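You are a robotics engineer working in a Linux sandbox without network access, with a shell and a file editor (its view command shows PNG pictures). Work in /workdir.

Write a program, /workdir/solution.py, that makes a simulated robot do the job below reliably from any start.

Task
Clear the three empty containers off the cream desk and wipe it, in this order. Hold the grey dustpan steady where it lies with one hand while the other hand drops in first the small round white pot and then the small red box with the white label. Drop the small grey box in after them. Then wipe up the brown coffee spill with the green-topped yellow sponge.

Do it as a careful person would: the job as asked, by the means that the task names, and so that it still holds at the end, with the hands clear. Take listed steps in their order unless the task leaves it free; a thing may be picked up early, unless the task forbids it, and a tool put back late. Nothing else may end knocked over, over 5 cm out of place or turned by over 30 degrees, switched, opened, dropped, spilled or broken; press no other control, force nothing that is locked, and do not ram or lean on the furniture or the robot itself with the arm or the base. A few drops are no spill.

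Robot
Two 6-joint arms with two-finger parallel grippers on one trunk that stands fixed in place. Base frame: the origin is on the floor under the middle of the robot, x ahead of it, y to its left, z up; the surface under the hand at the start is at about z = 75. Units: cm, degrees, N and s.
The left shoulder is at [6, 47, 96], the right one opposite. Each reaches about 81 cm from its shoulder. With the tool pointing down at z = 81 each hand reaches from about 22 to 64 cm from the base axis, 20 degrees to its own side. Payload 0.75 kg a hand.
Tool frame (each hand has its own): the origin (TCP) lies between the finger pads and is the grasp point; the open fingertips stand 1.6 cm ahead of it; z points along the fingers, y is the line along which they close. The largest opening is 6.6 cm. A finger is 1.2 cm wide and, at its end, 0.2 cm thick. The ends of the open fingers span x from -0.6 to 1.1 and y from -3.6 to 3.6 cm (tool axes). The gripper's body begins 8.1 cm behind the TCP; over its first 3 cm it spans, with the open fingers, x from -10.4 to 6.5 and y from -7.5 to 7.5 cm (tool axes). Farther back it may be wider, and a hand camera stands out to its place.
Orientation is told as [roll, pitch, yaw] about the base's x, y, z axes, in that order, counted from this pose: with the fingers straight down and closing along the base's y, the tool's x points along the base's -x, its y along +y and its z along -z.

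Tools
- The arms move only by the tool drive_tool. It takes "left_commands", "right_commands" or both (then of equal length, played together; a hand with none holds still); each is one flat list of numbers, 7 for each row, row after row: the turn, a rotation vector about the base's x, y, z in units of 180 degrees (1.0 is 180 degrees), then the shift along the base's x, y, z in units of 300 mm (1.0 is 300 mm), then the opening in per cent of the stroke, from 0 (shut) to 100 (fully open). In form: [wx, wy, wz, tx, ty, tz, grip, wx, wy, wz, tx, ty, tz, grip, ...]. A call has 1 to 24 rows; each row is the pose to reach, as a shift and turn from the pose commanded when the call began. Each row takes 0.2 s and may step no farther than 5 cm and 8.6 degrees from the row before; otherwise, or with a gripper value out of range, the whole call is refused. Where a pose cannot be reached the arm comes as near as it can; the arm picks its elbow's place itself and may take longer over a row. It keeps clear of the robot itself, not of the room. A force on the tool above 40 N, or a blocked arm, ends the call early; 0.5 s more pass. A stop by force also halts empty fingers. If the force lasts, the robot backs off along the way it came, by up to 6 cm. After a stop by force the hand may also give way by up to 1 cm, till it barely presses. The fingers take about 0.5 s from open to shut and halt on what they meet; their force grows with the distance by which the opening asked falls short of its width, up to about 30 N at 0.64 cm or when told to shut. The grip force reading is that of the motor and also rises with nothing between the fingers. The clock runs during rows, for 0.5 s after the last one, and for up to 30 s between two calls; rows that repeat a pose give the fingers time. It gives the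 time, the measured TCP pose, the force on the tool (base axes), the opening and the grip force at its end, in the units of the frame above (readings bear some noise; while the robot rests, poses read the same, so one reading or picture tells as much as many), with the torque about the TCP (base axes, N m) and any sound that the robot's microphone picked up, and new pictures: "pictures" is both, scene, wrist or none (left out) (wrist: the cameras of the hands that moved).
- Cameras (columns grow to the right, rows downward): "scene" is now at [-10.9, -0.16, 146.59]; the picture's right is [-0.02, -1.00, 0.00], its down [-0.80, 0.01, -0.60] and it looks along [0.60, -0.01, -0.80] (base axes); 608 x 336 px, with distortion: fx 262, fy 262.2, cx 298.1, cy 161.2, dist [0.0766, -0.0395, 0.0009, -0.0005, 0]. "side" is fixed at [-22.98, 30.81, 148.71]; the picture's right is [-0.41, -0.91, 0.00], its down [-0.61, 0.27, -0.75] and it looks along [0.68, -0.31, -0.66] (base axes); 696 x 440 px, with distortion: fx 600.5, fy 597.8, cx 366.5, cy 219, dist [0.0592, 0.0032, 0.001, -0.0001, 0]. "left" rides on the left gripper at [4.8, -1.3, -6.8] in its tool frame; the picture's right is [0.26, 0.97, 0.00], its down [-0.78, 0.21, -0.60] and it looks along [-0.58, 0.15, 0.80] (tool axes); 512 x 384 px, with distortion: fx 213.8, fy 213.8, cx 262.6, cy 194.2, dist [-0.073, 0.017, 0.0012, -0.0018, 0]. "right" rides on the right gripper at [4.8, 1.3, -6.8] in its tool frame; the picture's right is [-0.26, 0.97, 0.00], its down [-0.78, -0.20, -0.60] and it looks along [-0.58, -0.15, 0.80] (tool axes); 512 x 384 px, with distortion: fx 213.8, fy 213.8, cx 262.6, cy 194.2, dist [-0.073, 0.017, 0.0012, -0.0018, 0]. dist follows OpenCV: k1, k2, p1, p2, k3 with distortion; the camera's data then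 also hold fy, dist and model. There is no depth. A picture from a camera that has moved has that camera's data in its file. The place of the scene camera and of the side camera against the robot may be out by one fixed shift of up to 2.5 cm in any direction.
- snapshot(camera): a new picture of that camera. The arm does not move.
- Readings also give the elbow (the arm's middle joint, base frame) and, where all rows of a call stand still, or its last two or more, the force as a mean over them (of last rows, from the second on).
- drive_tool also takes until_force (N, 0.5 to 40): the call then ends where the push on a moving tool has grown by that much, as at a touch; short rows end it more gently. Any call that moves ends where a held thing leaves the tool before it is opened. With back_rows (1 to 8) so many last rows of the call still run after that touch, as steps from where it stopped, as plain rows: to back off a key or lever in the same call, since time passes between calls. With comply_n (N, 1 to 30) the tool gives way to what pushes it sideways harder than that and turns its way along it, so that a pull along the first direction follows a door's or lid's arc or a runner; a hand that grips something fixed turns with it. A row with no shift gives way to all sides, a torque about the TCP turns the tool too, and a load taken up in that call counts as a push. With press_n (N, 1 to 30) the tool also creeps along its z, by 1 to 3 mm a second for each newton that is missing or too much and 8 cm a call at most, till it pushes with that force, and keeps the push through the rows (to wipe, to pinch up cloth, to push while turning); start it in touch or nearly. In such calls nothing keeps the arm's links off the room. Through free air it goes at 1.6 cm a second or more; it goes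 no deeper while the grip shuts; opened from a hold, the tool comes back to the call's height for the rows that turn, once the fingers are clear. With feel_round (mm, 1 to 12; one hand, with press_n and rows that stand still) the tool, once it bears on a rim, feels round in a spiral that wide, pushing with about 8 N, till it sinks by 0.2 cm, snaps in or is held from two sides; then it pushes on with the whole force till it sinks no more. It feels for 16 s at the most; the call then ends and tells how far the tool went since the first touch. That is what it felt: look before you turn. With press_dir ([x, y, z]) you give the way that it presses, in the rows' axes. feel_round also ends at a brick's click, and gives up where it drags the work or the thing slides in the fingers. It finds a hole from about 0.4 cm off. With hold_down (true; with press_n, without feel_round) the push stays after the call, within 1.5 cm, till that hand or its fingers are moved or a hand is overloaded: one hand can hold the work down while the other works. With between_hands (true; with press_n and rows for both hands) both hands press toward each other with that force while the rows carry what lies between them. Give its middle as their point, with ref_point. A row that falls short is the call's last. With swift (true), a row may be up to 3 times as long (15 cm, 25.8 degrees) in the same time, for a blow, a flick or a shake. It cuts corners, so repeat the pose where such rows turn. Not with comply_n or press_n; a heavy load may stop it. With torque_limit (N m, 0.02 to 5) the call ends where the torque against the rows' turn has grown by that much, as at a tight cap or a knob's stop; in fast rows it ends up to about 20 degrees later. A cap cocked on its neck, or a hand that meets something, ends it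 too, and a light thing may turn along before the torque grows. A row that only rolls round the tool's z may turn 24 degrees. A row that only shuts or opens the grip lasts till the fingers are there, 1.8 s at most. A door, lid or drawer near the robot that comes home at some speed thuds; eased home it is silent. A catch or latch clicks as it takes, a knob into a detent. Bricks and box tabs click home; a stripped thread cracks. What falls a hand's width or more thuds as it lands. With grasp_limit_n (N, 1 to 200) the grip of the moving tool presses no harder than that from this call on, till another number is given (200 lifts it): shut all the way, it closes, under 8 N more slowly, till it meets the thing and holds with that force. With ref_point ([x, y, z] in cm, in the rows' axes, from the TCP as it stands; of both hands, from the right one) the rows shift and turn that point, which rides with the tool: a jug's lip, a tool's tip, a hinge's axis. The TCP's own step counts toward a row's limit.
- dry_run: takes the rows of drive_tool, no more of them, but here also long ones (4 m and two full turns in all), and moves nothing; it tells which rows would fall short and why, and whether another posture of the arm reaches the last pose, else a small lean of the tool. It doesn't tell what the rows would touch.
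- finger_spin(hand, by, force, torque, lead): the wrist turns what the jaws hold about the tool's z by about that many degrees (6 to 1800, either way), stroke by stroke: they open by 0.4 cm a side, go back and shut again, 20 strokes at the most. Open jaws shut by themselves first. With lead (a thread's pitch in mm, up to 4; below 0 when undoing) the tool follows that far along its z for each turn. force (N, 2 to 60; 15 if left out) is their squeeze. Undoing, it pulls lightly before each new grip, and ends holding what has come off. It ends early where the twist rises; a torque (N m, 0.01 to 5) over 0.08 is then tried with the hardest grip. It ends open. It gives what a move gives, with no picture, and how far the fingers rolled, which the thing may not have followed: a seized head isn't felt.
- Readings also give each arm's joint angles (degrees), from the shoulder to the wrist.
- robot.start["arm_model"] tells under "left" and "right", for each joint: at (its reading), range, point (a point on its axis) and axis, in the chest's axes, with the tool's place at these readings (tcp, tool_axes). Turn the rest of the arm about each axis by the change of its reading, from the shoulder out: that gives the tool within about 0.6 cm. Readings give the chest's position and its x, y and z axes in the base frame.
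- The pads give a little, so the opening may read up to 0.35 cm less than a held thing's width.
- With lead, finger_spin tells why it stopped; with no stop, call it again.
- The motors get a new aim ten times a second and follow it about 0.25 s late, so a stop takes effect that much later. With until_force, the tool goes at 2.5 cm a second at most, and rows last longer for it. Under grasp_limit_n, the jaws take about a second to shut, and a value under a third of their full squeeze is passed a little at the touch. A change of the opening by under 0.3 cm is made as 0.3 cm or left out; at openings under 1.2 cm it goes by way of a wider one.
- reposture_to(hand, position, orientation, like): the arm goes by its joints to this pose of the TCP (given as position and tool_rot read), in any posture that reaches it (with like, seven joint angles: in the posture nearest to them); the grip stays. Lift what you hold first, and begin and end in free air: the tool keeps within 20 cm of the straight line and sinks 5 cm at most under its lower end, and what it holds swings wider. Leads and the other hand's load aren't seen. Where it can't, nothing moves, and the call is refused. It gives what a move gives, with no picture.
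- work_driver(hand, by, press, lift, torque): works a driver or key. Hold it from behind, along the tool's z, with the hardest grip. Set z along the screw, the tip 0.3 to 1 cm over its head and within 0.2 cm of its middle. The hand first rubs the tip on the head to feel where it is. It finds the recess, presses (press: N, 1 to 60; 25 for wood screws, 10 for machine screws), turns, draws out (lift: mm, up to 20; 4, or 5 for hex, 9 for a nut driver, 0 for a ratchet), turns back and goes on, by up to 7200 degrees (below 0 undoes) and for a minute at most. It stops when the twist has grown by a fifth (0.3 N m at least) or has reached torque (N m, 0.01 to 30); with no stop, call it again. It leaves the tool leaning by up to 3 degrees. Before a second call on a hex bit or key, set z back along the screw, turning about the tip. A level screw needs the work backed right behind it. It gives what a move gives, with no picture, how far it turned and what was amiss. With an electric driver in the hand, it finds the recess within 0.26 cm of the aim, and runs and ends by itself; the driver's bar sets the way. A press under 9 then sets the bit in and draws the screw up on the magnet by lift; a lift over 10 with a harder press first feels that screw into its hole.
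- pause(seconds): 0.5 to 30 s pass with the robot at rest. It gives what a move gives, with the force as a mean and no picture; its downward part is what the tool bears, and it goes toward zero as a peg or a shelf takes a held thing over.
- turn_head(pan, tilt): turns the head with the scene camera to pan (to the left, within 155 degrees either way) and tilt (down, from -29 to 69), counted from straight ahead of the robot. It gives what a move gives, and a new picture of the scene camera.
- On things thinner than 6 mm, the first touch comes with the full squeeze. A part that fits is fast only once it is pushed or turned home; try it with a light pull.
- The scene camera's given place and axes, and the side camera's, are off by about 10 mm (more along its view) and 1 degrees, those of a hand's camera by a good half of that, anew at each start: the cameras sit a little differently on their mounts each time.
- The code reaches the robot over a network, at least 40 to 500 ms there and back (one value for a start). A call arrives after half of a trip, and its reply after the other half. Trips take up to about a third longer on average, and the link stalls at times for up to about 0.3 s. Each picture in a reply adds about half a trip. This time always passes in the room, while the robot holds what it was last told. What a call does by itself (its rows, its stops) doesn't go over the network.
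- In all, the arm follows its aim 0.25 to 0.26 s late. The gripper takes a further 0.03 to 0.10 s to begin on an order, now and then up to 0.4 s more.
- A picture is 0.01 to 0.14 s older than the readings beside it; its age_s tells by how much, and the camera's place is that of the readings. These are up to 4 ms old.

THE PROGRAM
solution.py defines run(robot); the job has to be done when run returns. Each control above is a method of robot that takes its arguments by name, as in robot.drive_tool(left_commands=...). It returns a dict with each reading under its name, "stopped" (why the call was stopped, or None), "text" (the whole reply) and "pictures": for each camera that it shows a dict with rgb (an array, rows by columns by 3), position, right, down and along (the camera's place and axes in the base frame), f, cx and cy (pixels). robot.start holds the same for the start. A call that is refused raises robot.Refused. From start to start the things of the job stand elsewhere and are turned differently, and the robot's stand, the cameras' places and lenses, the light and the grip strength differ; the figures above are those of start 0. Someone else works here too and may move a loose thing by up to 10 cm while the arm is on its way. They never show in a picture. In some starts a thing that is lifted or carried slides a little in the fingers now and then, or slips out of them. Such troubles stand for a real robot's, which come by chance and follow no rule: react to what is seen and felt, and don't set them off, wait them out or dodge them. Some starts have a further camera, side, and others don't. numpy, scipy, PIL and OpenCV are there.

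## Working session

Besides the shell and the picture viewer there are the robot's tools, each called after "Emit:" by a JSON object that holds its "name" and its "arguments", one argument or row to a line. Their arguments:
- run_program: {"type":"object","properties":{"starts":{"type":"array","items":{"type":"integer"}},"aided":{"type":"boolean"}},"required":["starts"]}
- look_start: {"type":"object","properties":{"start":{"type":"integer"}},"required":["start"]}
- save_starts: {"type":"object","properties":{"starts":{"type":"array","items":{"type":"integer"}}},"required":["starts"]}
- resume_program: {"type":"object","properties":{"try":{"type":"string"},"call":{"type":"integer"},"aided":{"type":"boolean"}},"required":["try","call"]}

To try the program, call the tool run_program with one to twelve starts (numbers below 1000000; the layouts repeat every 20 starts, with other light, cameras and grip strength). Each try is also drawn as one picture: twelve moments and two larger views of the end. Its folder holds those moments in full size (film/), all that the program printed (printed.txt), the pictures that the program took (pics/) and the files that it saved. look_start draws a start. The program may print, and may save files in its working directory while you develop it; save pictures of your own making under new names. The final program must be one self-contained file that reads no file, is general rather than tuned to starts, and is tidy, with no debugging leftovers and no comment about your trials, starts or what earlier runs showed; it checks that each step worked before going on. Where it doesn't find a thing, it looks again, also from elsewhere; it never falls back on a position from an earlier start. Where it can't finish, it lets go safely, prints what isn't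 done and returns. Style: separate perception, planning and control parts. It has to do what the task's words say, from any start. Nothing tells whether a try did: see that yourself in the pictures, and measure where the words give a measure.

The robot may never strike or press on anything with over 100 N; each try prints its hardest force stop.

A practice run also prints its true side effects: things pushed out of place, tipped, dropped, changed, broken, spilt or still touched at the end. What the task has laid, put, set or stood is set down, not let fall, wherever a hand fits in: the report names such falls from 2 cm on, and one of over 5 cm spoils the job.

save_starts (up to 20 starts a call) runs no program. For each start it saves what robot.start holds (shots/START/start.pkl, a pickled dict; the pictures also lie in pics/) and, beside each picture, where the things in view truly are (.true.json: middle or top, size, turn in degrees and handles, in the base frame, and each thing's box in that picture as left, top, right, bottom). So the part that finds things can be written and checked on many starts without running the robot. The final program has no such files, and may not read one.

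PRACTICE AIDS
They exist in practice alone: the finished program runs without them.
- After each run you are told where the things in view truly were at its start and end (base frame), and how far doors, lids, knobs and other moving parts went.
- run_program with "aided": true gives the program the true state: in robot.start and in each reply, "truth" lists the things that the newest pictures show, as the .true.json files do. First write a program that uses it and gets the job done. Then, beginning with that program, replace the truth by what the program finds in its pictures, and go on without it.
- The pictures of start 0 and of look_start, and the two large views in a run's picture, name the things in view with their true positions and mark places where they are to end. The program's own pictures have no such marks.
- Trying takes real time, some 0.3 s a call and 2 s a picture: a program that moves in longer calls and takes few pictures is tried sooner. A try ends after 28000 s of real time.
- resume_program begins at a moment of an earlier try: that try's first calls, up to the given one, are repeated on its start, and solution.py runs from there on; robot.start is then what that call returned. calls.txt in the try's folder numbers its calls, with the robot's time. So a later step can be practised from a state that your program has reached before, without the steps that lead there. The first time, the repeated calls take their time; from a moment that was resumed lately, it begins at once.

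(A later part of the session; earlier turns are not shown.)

```bash
cd /workdir && cat src/1_percept.py
```

```text
# ======================================================================================
# Perception
# ======================================================================================

def ramp(value, low, high):
    """0 at `low`, 1 at `high`, and level beyond them."""
    return np.clip((value - low) / (high - low), 0.0, 1.0)


def sample(image, pixels):
    return map_coordinates(image, [pixels[..., 1], pixels[..., 0]], order=1, mode="nearest")


class View:
    """A picture, its camera, and its colours measured against the cream desk top."""

    def __init__(self, picture, source="scene", tool=None):
        self.source, self.tool = source, tool
        self.height_doubt = 0.01 if source == "scene" else 0.4      # how far a thing may seem off the desk
        axes = np.array([picture["right"], picture["down"], picture["along"]], float).T
        self.told = Pose(np.array(picture["position"], float), Rotation.from_matrix(axes).as_matrix())
        self.camera = self.told
        self.focal = np.array([picture["f"], picture.get("fy", picture["f"])])
        self.centre = np.array([picture["cx"], picture["cy"]])
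        self.lens = np.array(picture.get("dist", np.zeros(5)), float)
        rgb = cv2.GaussianBlur(picture["rgb"].astype(np.float32), (0, 0), 0.7)
        self.size = np.array(rgb.shape[1::-1])
        desk = self._desk_colour(rgb)
        self.relative = rgb / desk
        self.brightness = self.relative.mean(axis=2)
        logs = np.log((rgb + 6) / (desk + 6))
        self.light = logs[..., :2].mean(axis=2)
        self.redness = logs[..., 0] - logs[..., 1]
        self.blueness = logs[..., 2] - logs[..., 1]
        self.hidden = np.zeros(self.light.shape, np.float32)

    @staticmethod
    def _desk_colour(rgb):
        pixels = rgb[::3, ::3].reshape(-1, 3)
        red, green, blue = np.log(pixels + 4).T
        bright = pixels[:, 1] > 0.65 * np.percentile(pixels[:, 1], 97)
        cream = bright & (red - green > -0.02) & (blue - green < -0.3)
        return np.median(pixels[cream if cream.sum() > 50 else bright], axis=0)

    def balance(self, pixels):
        """Take the colour at these pixels for the desk's own, if enough of them look like it."""
        measures = np.array([sample(image, pixels) for image in (self.light, self.redness, self.blueness)])
        bare = like_desk(*measures) > 0.5
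        if bare.sum() > 20:
            light, red, blue = np.median(measures[:, bare], axis=1)
            self.light, self.redness, self.blueness = self.light - light, self.redness - red, self.blueness - blue

    def project(self, points, camera=None):
        local = (camera or self.camera).inward(points)
        depth = np.maximum(local[..., 2], 0.5)
        x, y = local[..., 0] / depth, local[..., 1] / depth
        k1, k2, p1, p2, k3 = self.lens
        r2 = np.minimum(x * x + y * y, 2.2)
        radial = 1 + r2 * (k1 + r2 * (k2 + r2 * k3))
        bent = np.stack([x * radial + 2 * p1 * x * y + p2 * (r2 + 2 * x * x),
                         y * radial + 2 * p2 * x * y + p1 * (r2 + 2 * y * y)], axis=-1)
        return bent * self.focal + self.centre

    def on_plane(self, pixels, z):
        """Where the rays through these pixels meet the level plane at height z."""
        ideal = (np.asarray(pixels, float).reshape(-1, 1, 2) - self.centre) / self.focal
        flat = cv2.undistortPoints(ideal, np.eye(3), self.lens)[:, 0]
        rays = np.c_[flat, np.ones(len(flat))] @ self.camera.R.T
        return self.camera.p + rays * ((z - self.camera.p[2]) / np.minimum(rays[:, 2:], -0.05))

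    def scale_at(self, point):
        """Pixels per cm at a point."""
        return self.focal[0] / max(self.camera.inward(point)[2], 3.0)

    def frames(self, pixels, border=2):
        return ((pixels >= border) & (pixels < self.size - 1 - border)).all(axis=-1)

    def shows(self, pixels, border=2):
        return self.frames(pixels, border) & (sample(self.hidden, pixels) < 0.3)

    def hide_pixels(self, pixels, margin=1):
        """Leave the convex hull of these pixels out of all later searches."""
        hull = cv2.convexHull(np.clip(pixels, -2000, 2000).round().astype(np.int32))
        cv2.fillConvexPoly(self.hidden, hull, 1.0)
        cv2.polylines(self.hidden, [hull], True, 1.0, max(1, 2 * int(margin)))

    def hide(self, points, margin=1):
        if self.camera.inward(points)[:, 2].max() > 3:
            self.hide_pixels(self.project(points), margin)

    def show_only(self, points):
        """Leave out all but the convex hull of these points."""
        before, self.hidden = self.hidden, np.zeros_like(self.hidden)
        self.hide(points, 0)
        self.hidden = np.maximum(before, 1 - self.hidden)

    def hide_spheres(self, centres, radii):
        ahead = self.camera.inward(centres)[:, 2] > radii + 1
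        for centre, radius in zip(centres[ahead], radii[ahead]):
            self.hide(centre + radius * np.vstack([np.eye(3), -np.eye(3), 0.6 * block(2, 2, 1, -1)]))

    def copy(self):
        """The same view, with a mask of its own."""
        twin = copy.copy(self)
        twin.hidden = self.hidden.copy()
        return twin


class TopView:
    """A view redrawn as seen from above on a level plane; rows run along x, columns along y."""

    def __init__(self, view, low, high, z, cell):
        self.low, self.cell = np.asarray(low, float), cell
        xs, ys = np.meshgrid(*(np.arange(a, b, cell) for a, b in zip(low, high)), indexing="ij")
        self.points = np.stack([xs, ys, np.full_like(xs, z)], axis=-1)
        self.pixels = view.project(self.points).astype(np.float32)
        self.seen = view.shows(self.pixels) & (view.camera.inward(self.points)[..., 2] > 2)

    def of(self, image):
        return cv2.remap(np.asarray(image, np.float32), self.pixels, None, cv2.INTER_LINEAR) * self.seen

    def blur(self, image, cm):
        return cv2.GaussianBlur(np.asarray(image, np.float32), (0, 0), cm / self.cell)

    def peaks(self, image, count, least):
        tops = (image >= cv2.dilate(image, np.ones((7, 7), np.uint8))) & (image > least)
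        return np.argwhere(tops)[np.argsort(-image[tops])[:count]]


# ---- What the things look like ---------------------------------------------------------

def like_desk(light, red, blue):
    return ramp(light, -0.95, -0.7) * ramp(abs(red - 0.02), 0.24, 0.16) * ramp(abs(blue), 0.35, 0.2)


def like_red(light, red, blue):
    return ramp(red, 0.13, 0.4) * ramp(blue, -0.28, -0.1)


def like_green(light, red, blue):
    return ramp(red, -0.15, -0.35) * ramp(light, -0.6, -0.9)


def like_neutral(red, blue):
    return ramp(blue, 0.03, 0.13) * ramp(red, -0.19, -0.12) * ramp(red, 0.3, 0.2)


def like_grey(light, red, blue):
    return like_neutral(red, blue) * ramp(light, -0.2, -0.4) * ramp(light, -1.45, -1.2)


def like_white(light, red, blue):
    return like_neutral(red, blue) * ramp(light, -0.8, -0.55)


def like_coffee(light, red, blue):
    return ramp(blue, -0.2, -0.5) * ramp(red, 0.1, 0.3)


def block(length, width, top, bottom=0.0, rounding=0.0):
    """Corners of an upright block, its vertical edges rounded if asked."""
    corners = []
    for quarter, (sx, sy) in enumerate([(1, 1), (-1, 1), (-1, -1), (1, -1)]):
        for angle in np.radians(90 * quarter + (np.linspace(0, 90, 4) if rounding else np.zeros(1))):
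            x = sx * (length / 2 - rounding) + rounding * np.cos(angle)
            y = sy * (width / 2 - rounding) + rounding * np.sin(angle)
            corners += [[x, y, bottom], [x, y, top]]
    return np.array(corners)


def rings(*profile):
    """Points on circles round the z axis, each given as (radius, height)."""
    angles = np.linspace(0, 2 * np.pi, 20, endpoint=False)
    return np.vstack([np.c_[r * np.cos(angles), r * np.sin(angles), np.full(20, z)] for r, z in profile])


def both_sides(*points):
    return np.array([[x, side * y, z] for x, y, z in points for side in (1, -1)], float)


@dataclass(frozen=True, eq=False)
class Shape:
    """One way a thing can rest on a level surface, in a frame with its origin on that surface."""
    size: tuple                         # length, width, height
    parts: tuple                        # convex pieces whose outline is fitted
    likeness: object                    # colour measures -> 0..1
    contrast: tuple                     # weights of red, green, blue that fall across the outline
    period: float = 180.0               # turn after which it looks the same; 0 if round
    colour_fill: float = 0.8            # share of the outline's inside that has that colour
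    mark: np.ndarray = None             # rim of a label or lid on its top
    mark_colour: float = -1.0           # 1 if the mark has more of the thing's colour than the rest, else -1

    @property
    def body(self):
        """Convex pieces that hold the whole thing."""
        length, width, height = self.size
        if len(self.parts) > 1:
            return self.parts
        return (block(*self.size) if self.period else rings((width / 2, 0), (width / 2, height)),)


def box_shapes(size, likeness, contrast, fill, label=None):
    """A box lying flat, then upside down, then standing on each of its edges."""
    a, b, c = size
    return tuple(Shape(s, (block(*s),), likeness, contrast, colour_fill=fill, mark=mark)
                 for s, mark in (((a, b, c), label), ((a, b, c), None), ((a, c, b), None), ((b, c, a), None)))


POT_OUTLINE = rings((1.6, 0.1), (1.66, 0.4), (1.66, 3.65), (1.33, 5.0))
POT_LID = rings((1.5, 3.9), (1.33, 5.0))
POT_TOP = rings((1.33, 5.0))
GREY_LABEL = block(1.6, 2.6, 2.0, 2.0)
POT_ON_SIDE = (POT_OUTLINE - [0, 0, 2.5])[:, ::-1] + [0, 0, 1.7]
BOTTLE_OUTLINE = rings((3.75, 0.3), (3.75, 10.5), (1.6, 17.5))
WHITE_EDGE, GREY_EDGE = (-0.4, -0.4, 1.0), (-0.5, -0.5, 0.6)

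PAN_BACK, PAN_LIP, PAN_FLOOR_END, PAN_HALF_WIDTH = -4.3, 17.15, 12.9, 12.25
PAN_WALL_HEIGHT, PAN_WALL_KINK, PAN_FLOOR = 4.7, 1.0, 0.3
PAN_BODY = both_sides((PAN_BACK, PAN_HALF_WIDTH, 0), (PAN_BACK, PAN_HALF_WIDTH, PAN_WALL_HEIGHT),
                      (PAN_WALL_KINK, PAN_HALF_WIDTH, PAN_WALL_HEIGHT), (PAN_LIP, PAN_HALF_WIDTH, 0.1))
PAN_HANDLE = both_sides((-4.3, 1.1, 4.0), (-4.3, 0.6, 4.9), (-4.3, 0.6, 3.1), (-16.3, 1.05, 5.45),
                        (-16.3, 0.6, 6.3), (-16.3, 0.6, 4.6), (-17.15, 0.4, 5.5))


def handle_height(x):
    """Height of the middle of the dustpan's handle at this place along it."""
    return 4.0 - 0.12 * (x - PAN_BACK)


POT, RED_BOX, GREY_BOX = "white pot", "red box", "grey box"
SPONGE, PAN, BOTTLE = "sponge", "dustpan", "spray bottle"
CONTAINERS = (POT, RED_BOX, GREY_BOX)
SHAPES = {
    POT: (Shape((3.4, 3.4, 5.0), (POT_OUTLINE,), like_white, WHITE_EDGE, 0.0, 0.6, POT_TOP, 1.0),
          Shape((5.0, 3.4, 3.4), (POT_ON_SIDE,), like_white, WHITE_EDGE, 360.0, 0.6)),
    RED_BOX: box_shapes((7.0, 3.5, 1.8), like_red, (1.0, -1.0, -0.2), 0.5),
    GREY_BOX: box_shapes((5.0, 4.0, 2.0), like_grey, GREY_EDGE, 0.7, GREY_LABEL),
    SPONGE: (Shape((9.4, 6.4, 3.2), (block(9.4, 6.4, 3.2, 2.5, 0.8),), like_green, (-1.0, 0.3, 0.0)),),
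    BOTTLE: (Shape((7.5, 7.5, 11.0), (BOTTLE_OUTLINE,), like_white, WHITE_EDGE, 0.0, 0.6),),
    PAN: (Shape((34.3, 24.5, 6.4), (PAN_BODY, PAN_HANDLE), like_grey, GREY_EDGE, 360.0),),
}


@dataclass
class Sighting:
    """A thing found in one view, with the edge points that place it."""
    name: str
    shape: Shape
    pose: Pose
    view: View
    score: float = 0.0
    coverage: float = 0.0
    edges: tuple = field(default=(), repr=False)    # model points, normals, pixels, weights

    @property
    def middle(self):
        return self.pose.p + UP * self.shape.size[2] / 2

    def turned_like(self, other):
        """Of the poses that look alike, the one whose turn is nearest to another's."""
        twist = wrap(self.pose.yaw - other.yaw, self.shape.period) if self.shape.period else 0.0
        return Pose.flat(*self.pose.p[:2], other.yaw + twist, self.pose.p[2])

    def hide_in(self, view, margin=1):
        for part in self.shape.body:
            view.hide(self.pose.outward(part), margin)


# ---- Fitting outlines ------------------------------------------------------------------

@dataclass
class Outline:
    """Points along the part of an outline that lies within a picture."""
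    points: np.ndarray                  # in the shape's frame
    pixels: np.ndarray
    normals: np.ndarray                 # in the picture, pointing outward
    middles: np.ndarray                 # of the part that each point belongs to
    share: float                        # of the whole outline


def rims(parts, eye, count):
    """Evenly spaced points round convex parts as seen from a point above: rows of point, direction, middle."""
    def flat(points):
        rays = points - eye
        return (rays[:, 1::-1] / np.minimum(rays[:, 2:], -0.5)).astype(np.float32)

    hulls = [part[cv2.convexHull(flat(part), returnPoints=False)[:, 0]] for part in parts]
    sides = [np.roll(hull, -1, axis=0) - hull for hull in hulls]
    step, rows = np.linalg.norm(np.vstack(sides), axis=1).sum() / count, []
    for hull, side in zip(hulls, sides):
        ends = np.cumsum(np.linalg.norm(side, axis=1))
        along = np.arange(step / 2, ends[-1], step)
        index = np.searchsorted(ends, along)
        points = (hull + side)[index] - (ends[index] - along)[:, None] * unit(side[index])
        keep = np.ones(len(points), bool)
        for border in (flat(other) for other in hulls if other is not hull):
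            outward = (np.roll(border, -1, axis=0) - border)[:, ::-1] * [1, -1]
            keep &= ((flat(points)[:, None] - border) * unit(outward)).sum(axis=2).max(axis=1) > 0.004
        rows.append(np.stack([points, unit(side[index]), 0 * points + hull.mean(axis=0)], axis=1)[keep])
    return np.vstack(rows)


def outline(view, parts, pose, count=90):
    """The outline of convex parts in a view, its points spread evenly over the picture."""
    points, directions, middles = np.moveaxis(rims(parts, pose.inward(view.camera.p), 4 * count), 1, 0)
    pixels = view.project(pose.outward(points))
    steps = view.project(pose.outward(points + 0.01 * directions)) - pixels
    framed = view.frames(pixels) & (view.camera.inward(pose.outward(points))[:, 2] > 2)
    run = np.cumsum(np.linalg.norm(steps, axis=1) * framed)
    chosen = np.unique(np.searchsorted(run, (np.arange(count) + 0.5) / count * run[-1]))
    return Outline(points[chosen], pixels[chosen], unit(steps[chosen, ::-1] * [1, -1]), middles[chosen], framed.mean())


def mark_outline(view, shape, pose):
    """The outline of a shape's mark, its normals pointing to where the colour fades; None if it can't be made out."""
    if shape.mark is None or view.scale_at(pose.p) < 6:
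        return None
    mark = outline(view, (shape.mark,), pose, 36 if shape.period else 72)
    return replace(mark, normals=shape.mark_colour * mark.normals)


def edge_offsets(image, pixels, normals, reach):
    """For each pixel: how far along its normal the image falls most steeply, and how steeply."""
    offsets = np.linspace(-reach - 1, reach + 1, int(4 * reach) + 5)
    profile = sample(image, pixels[:, None] + offsets[:, None] * normals[:, None])
    fall = -np.gradient(profile, offsets, axis=1)
    best = (fall * np.exp(-0.5 * (offsets / reach) ** 2))[:, 1:-1].argmax(axis=1) + 1
    rows = np.arange(len(pixels))
    before, peak, after = (fall[rows, best + k] for k in (-1, 0, 1))
    nudge = np.clip(0.5 * (before - after) / np.minimum(before - 2 * peak + after, -1e-6), -1, 1)
    return offsets[best] + nudge * (offsets[1] - offsets[0]), np.maximum(peak, 0.0)


def moved(pose, change):
    """A resting pose after a shift (3 numbers) and a turn about the vertical (radians)."""
    return Pose(pose.p + change[:3], turn_by([0.0, 0.0, change[3]]) @ pose.R)


def find_edges(view, image, line, reach):
    """Offsets and steepness of the edges along an outline. Against a dark background it is brightness that falls."""
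    behind = sample(view.light, line.pixels + (reach + 1) * line.normals)
    dark = behind < np.minimum(-1.1, sample(view.light, line.pixels - reach * line.normals) - 0.2)
    return np.where(dark, *(edge_offsets(i, line.pixels, line.normals, reach) for i in (view.brightness, image)))


def fit_outline(view, shape, pose, reaches, height_doubt=0.01):
    """Pull a shape's outline onto the picture's edges, searching less far (cm) in each round."""
    image = view.relative @ np.array(shape.contrast, np.float32)
    level, edges = pose.p[2], ()
    for reach_cm in reaches:
        reach = max(reach_cm * view.scale_at(pose.p), 1.5)
        lines = list(filter(None, [outline(view, shape.parts, pose), mark_outline(view, shape, pose)]))
        points, pixels, normals = (np.vstack(rows) for rows in zip(*((k.points, k.pixels, k.normals) for k in lines)))
        offsets, steepness = np.hstack([find_edges(view, image, line, reach) for line in lines])
        found = pixels + offsets[:, None] * normals
        usable = view.shows(pixels) & view.shows(found + 2 * normals) & view.shows(found - 2 * normals)
        if usable.sum() < 12:
            return pose, ()
        weights = usable * ramp(steepness / (np.percentile(steepness[usable], 70) + 1e-6), 0.1, 0.6)
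        slopes = np.stack([((view.project(moved(pose, 0.01 * e).outward(points)) - pixels) * normals).sum(1)
                           for e in np.eye(4)], axis=1) / 0.01
        prior = np.diag([0.1, 0.1, (4 / height_doubt) ** 2, 1.0 if shape.period else 1e9])
        change = np.zeros(4)
        for _ in range(4):
            trust = weights / (1 + ((offsets - slopes @ change) / max(0.4 * reach, 0.8)) ** 2)
            normal = slopes.T @ (slopes * trust[:, None]) + prior
            change = np.linalg.solve(normal, slopes.T @ (trust * offsets) + prior[2] * (level - pose.p[2]))
        pose = moved(pose, np.clip(change, [-2, -2, -1, -0.3], [2, 2, 1, 0.3]))
        edges = (points, normals, found, trust)
    return pose, edges


def judge(view, shape, pose):
    """How well the colours bear a pose out (0..1), and the share of its outline that is in view."""
    line, mark = outline(view, shape.parts, pose), mark_outline(view, shape, pose)
    gap = max(0.25 * view.scale_at(pose.p), 2.0)
    visible = view.shows(line.pixels + gap * line.normals) & view.shows(line.pixels - gap * line.normals)
    if visible.sum() < 12:
        return 0.0, 0.0
    pixels, normals = line.pixels[visible], line.normals[visible]

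    def measures(spots):
        return [sample(image, spots) for image in (view.light, view.redness, view.blueness)]

    around = measures(pixels + (gap + 2) * 1.5 * normals)
    desk = like_desk(*around) > 0.5
    tint = np.median(around[2][desk]) if desk.sum() > 8 else 0.0

    def likeness(spots):
        light, red, blue = measures(spots)
        return shape.likeness(light, red, blue - tint)

    def contrast(spots, steps):
        return np.clip(likeness(spots - steps) - likeness(spots + steps), 0, 1).mean()

    inner = view.project(pose.outward(np.vstack([(line.middles + share * (line.points - line.middles))[visible]
                                                 for share in (0.3, 0.55, 0.8)])))
    shown = view.shows(inner)
    fill = min(1.0, likeness(inner)[shown].sum() / max(shown.sum(), 10) / shape.colour_fill)
    marked = 1.0 if mark is None else 0.75 + 0.35 * contrast(mark.pixels, 0.7 * gap * mark.normals)
    return float(np.sqrt(fill * contrast(pixels, gap * normals)) * marked), float(visible.mean() * line.share)


def sight(view, name, shape, pose, reaches, height_doubt=0.01):
    pose, edges = fit_outline(view, shape, pose, reaches, height_doubt)
    score, coverage = judge(view, shape, pose) if edges else (0.0, 0.0)
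    return Sighting(name, shape, pose, view, score, coverage, edges)


def likeness_from_above(view, top, likeness):
    """A colour's map from above, with the desk's own slow change of tint taken out."""
    light, red, blue = (top.of(image) for image in (view.light, view.redness, view.blueness))
    desk = like_desk(light, red, blue) * top.seen
    tint = top.blur(blue * desk, 4.0) / (top.blur(desk, 4.0) + 0.02)
    return likeness(light, red, blue - tint) * top.seen


def footprint_guesses(view, shape, low, high, level, count=7):
    """Poses where the shape's colour, seen from above with labels filled in, best fills its footprint and no more."""
    length, width, height = shape.size
    top = TopView(view, np.subtract(low, 7), np.add(high, 7), level + 0.75 * height, 0.3)
    colour = likeness_from_above(view, top, shape.likeness).astype(np.float32)
    colour = cv2.morphologyEx(colour, cv2.MORPH_CLOSE, cv2.getStructuringElement(cv2.MORPH_ELLIPSE, (11, 11)))
    grid = np.stack(np.meshgrid(*[np.arange(-22, 23) * top.cell] * 2, indexing="ij"), axis=-1)
    yaws = np.arange(0, 180, 15) if shape.period else np.zeros(1)
    matches = []
    for yaw in yaws:
        x, y = np.moveaxis(grid @ turn("z", yaw)[:2, :2], -1, 0)
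        beyond = np.maximum(abs(x) - length / 2, abs(y) - width / 2) if shape.period else np.hypot(x, y) - width / 2
        inside, around = beyond < 0, (beyond > 0.3) & (beyond < 1.5)
        kernel = 1.3 * inside / inside.sum() - 0.9 * around / around.sum()
        matches.append(cv2.filter2D(colour, -1, kernel.astype(np.float32)))
    spots = top.points[..., :2]
    best = np.max(matches, axis=0) * ((spots > np.subtract(low, 1)) & (spots < np.add(high, 1))).all(axis=-1)
    for row, column in top.peaks(best, count, 0.15):
        yaw = yaws[np.argmax([m[row, column] for m in matches])]
        for extra in (0, 90, 180, 270)[:max(1, int(shape.period) // 90)]:
            yield Pose.flat(*top.points[row, column, :2], yaw + extra, level)


def find_small(view, name, shapes, low, high, level=DESK_Z, height_doubt=0.01, hint=None):
    """The best sighting of a small thing within a rectangle of the desk, or None. A hint is a likely pose."""
    def settle(shape, guess, *rough_reaches):
        guess = fit_outline(view, shape, guess, rough_reaches)[0]
        found = sight(view, name, shape, guess, (0.5, 0.4, 0.25, 0.15), height_doubt)
        inside = (found.pose.p[:2] > low).all() and (found.pose.p[:2] < high).all()
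        found.score *= inside * (1.0 if shape is shapes[0] else 0.93) * ramp(found.coverage, 0.2, 0.7)
        return found

    sightings = []
    for shape in shapes:
        own = [settle(shape, guess, 1.0, 0.8, 0.6) for guess in footprint_guesses(view, shape, low, high, level)]
        if hint is not None:
            own += [settle(shape, hint), settle(shape, hint, 1.0, 0.7)]
        nearly = best_of(own, 0.25)
        if nearly and shape.period:
            own += [settle(shape, Pose.flat(*nearly.pose.outward([x, y, 0])[:2], nearly.pose.yaw + yaw, level), 0.7)
                    for x, y, yaw in itertools.product((-0.6, 0.6), (-0.6, 0.6), (0, 90))]
        sightings += own
    return best_of(sightings)


def best_of(sightings, least=0.45):
    return max((found for found in sightings if found.score > least), key=lambda found: found.score, default=None)


def find_in_pan(view, name, pan, low, high):
    """A container on the dustpan's grey floor, or None. The pot shows by its lid, the grey box by its label."""
    view = view.copy()
    view.show_only(pan.outward(PAN_BODY))
    spots = columns(*np.meshgrid(np.arange(0, PAN_FLOOR_END), np.arange(-10, 11)), PAN_FLOOR).reshape(-1, 3)
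    pixels = view.project(pan.outward(spots))
    if view.shows(pixels).sum() < 30:
        return None
    floor = np.median(sample(view.light, pixels[view.shows(pixels)]))

    def like_bright(light, red, blue):
        return ramp(light - floor, 0.25, 0.55) * ramp(abs(red), 0.3, 0.2)

    def bright(shape, **changes):
        return replace(shape, likeness=like_bright, contrast=(1.0, 1.0, 1.0), colour_fill=0.6, mark=None, **changes)

    shapes = SHAPES[name]
    if name == POT:
        marks = (bright(shapes[0], parts=(POT_LID,)), bright(shapes[1]))
    elif name == GREY_BOX:
        marks = (bright(shapes[0], parts=(GREY_LABEL,), size=np.ptp(GREY_LABEL, axis=0) + [0, 0, 2.4]),)
    else:
        marks = shapes
    found = find_small(view, name, marks, low, high, pan.p[2] + PAN_FLOOR)
    return found and replace(found, shape=shapes[marks.index(found.shape)])


def find_pan(view, low, high, height_doubt=0.01, hint=None):
    """The dustpan: a grey floor with a dark lip on one side and a handle on the other.

    Part of it looks much the same turned round, so without a hint most of it has to be in view.
    """
    cell, half = 0.6, 40
    top = TopView(view, np.subtract(low, half * cell), np.add(high, half * cell), DESK_Z + 2, cell)
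    light, red, blue = (top.of(image) for image in (view.light, view.redness, view.blueness))
    maps = [m * top.seen for m in (like_grey(light, red, blue) * ramp(light, -1.35, -1.1),
                                   ramp(light, -1.0, -1.3), like_desk(light, red, blue))]
    grid = np.stack(np.meshgrid(*[np.arange(-half, half + 1) * cell] * 2, indexing="ij"), axis=-1)
    guesses = []
    for yaw in range(0, 360, 8) if hint is None else hint.yaw + np.arange(-64, 65, 8):
        x, y = np.moveaxis(grid @ turn("z", yaw)[:2, :2], -1, 0)
        wide = abs(y) < PAN_HALF_WIDTH
        floor = wide & (x > PAN_BACK) & (x < PAN_FLOOR_END)
        lip = wide & (x > PAN_FLOOR_END) & (x < PAN_LIP)
        handle = (abs(y) < 1.5) & (x < PAN_BACK) & (x > -PAN_LIP)
        rim = (abs(y) < PAN_HALF_WIDTH + 4) & (x > PAN_BACK - 4) & (x < PAN_LIP + 4) & ~(floor | lip | handle)
        kernels = (floor / floor.sum() + 0.2 * handle / handle.sum() - 0.5 * rim / rim.sum(),
                   0.5 * lip / lip.sum(), 0.5 * rim / rim.sum() - floor / floor.sum())
        match = sum(cv2.matchTemplate(m.astype(np.float32), k.astype(np.float32), cv2.TM_CCORR)
                    for m, k in zip(maps, kernels))
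        row, column = np.unravel_index(match.argmax(), match.shape)
        guesses.append((match.max(), *top.points[row + half, column + half, :2], yaw))
    peaks = [guess for before, guess, after in zip(np.roll(guesses, 1, 0), guesses, np.roll(guesses, -1, 0))
             if guess[0] >= max(before[0], after[0])]
    poses = [Pose.flat(*peak[1:]) for peak in sorted(peaks)[-4:]] + ([] if hint is None else [hint])
    sightings = [sight(view, PAN, SHAPES[PAN][0], pose, (2.5, 2.0, 1.2, 0.8, 0.5, 0.3), height_doubt) for pose in poses]
    least_score, least_coverage = (0.55, 0.7) if hint is None else (0.45, 0.4)
    return best_of((found for found in sightings if found.coverage > least_coverage
                    and (found.pose.p[:2] > low).all() and (found.pose.p[:2] < high).all()), least_score)


def handle_offset(view, pan):
    """How far the dustpan's handle lies to the left of its expected place; 0 if it can't be made out."""
    handle, offsets = replace(SHAPES[PAN][0], parts=(PAN_HANDLE,)), np.arange(-2.0, 2.01, 0.1)
    scores = np.array([judge(view, handle, pan.shifted(offset * pan.R[:, 1]))[0] for offset in offsets])
    if scores.max() < 0.35:
        return 0.0
    return np.average(offsets, weights=ramp(scores / scores.max(), 0.9, 1.0))


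def find_bottle(view, low, high):
    """The tall white bottle: where its upright silhouette holds the most white and has least round it."""
    spots = TopView(view, low, high, DESK_Z, 0.5).points.reshape(-1, 1, 3)
    across = unit(np.cross(UP, spots.mean(axis=(0, 1)) - view.camera.p))
    profile = ((3.75, 1.0), (3.75, 4.0), (3.75, 7.0), (3.75, 10.0), (2.8, 13.5), (1.7, 17.0))
    inside = [share * r * across + z * UP for r, z in profile for share in (-0.75, -0.25, 0.25, 0.75)]
    around = [sign * (r + 1.3) * across + z * UP for r, z in profile for sign in (-1, 1)]
    front = turn("z", np.arange(35, 146, 10)) @ across
    inside += list(3.75 * front + 1.2 * UP)
    around += list(4.7 * front)
    white = ramp(view.blueness, 0.05, 0.15) * ramp(view.light, -1.1, -0.8) * (1 - view.hidden)
    match = (sample(white, view.project(spots + inside)).mean(axis=1)
             - sample(white, view.project(spots + around)).mean(axis=1))
    if match.max() < 0.25:
        return None
    return sight(view, BOTTLE, SHAPES[BOTTLE][0], Pose.flat(*spots[match.argmax(), 0, :2], 0), (0.8, 0.5, 0.3))


def find_desk_corner(view):
    """The desk's near left corner: a green table joins it on the left, the floor lies before it."""
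    top = TopView(view, (8, -30), (72, 60), DESK_Z, 0.25)
    light, red, blue = (top.of(image) for image in (view.light, view.redness, view.blueness))
    cream = like_desk(light, red, blue) * top.seen
    green = ramp(red, -0.1, -0.2) * ramp(light, -1.1, -0.8) * top.seen
    cream = cream * (1 - green)
    step = np.repeat([1.0, -1.0], 8)
    column = np.correlate((cream - green).sum(axis=0), step, "same")[8:-8].argmax() + 8
    if green[:, column:column + 16].mean() < 0.1:
        return None
    row = np.correlate(cream[:, max(column - 80, 0):column].mean(axis=1), -step, "same")[8:-8].argmax() + 8
    return top.points[row, column, :2] - top.cell / 2


def find_spill(view, low, high, least_width=1.25, least_area=5.0):
    """Points of the largest coffee-coloured patch within a rectangle of the desk, or None."""
    top = TopView(view, low, high, DESK_Z, 0.25)
    coffee = top.of(like_coffee(view.light, view.redness, view.blueness)) > 0.4
    brush = np.ones((round(least_width / top.cell),) * 2, np.uint8)
    patches = cv2.morphologyEx(coffee.astype(np.uint8), cv2.MORPH_OPEN, brush)
    count, labels = cv2.connectedComponents(patches)
    if count < 2:
        return None
    points = top.points[labels == np.bincount(labels.ravel())[1:].argmax() + 1]
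    return points if len(points) * top.cell ** 2 > least_area else None
```

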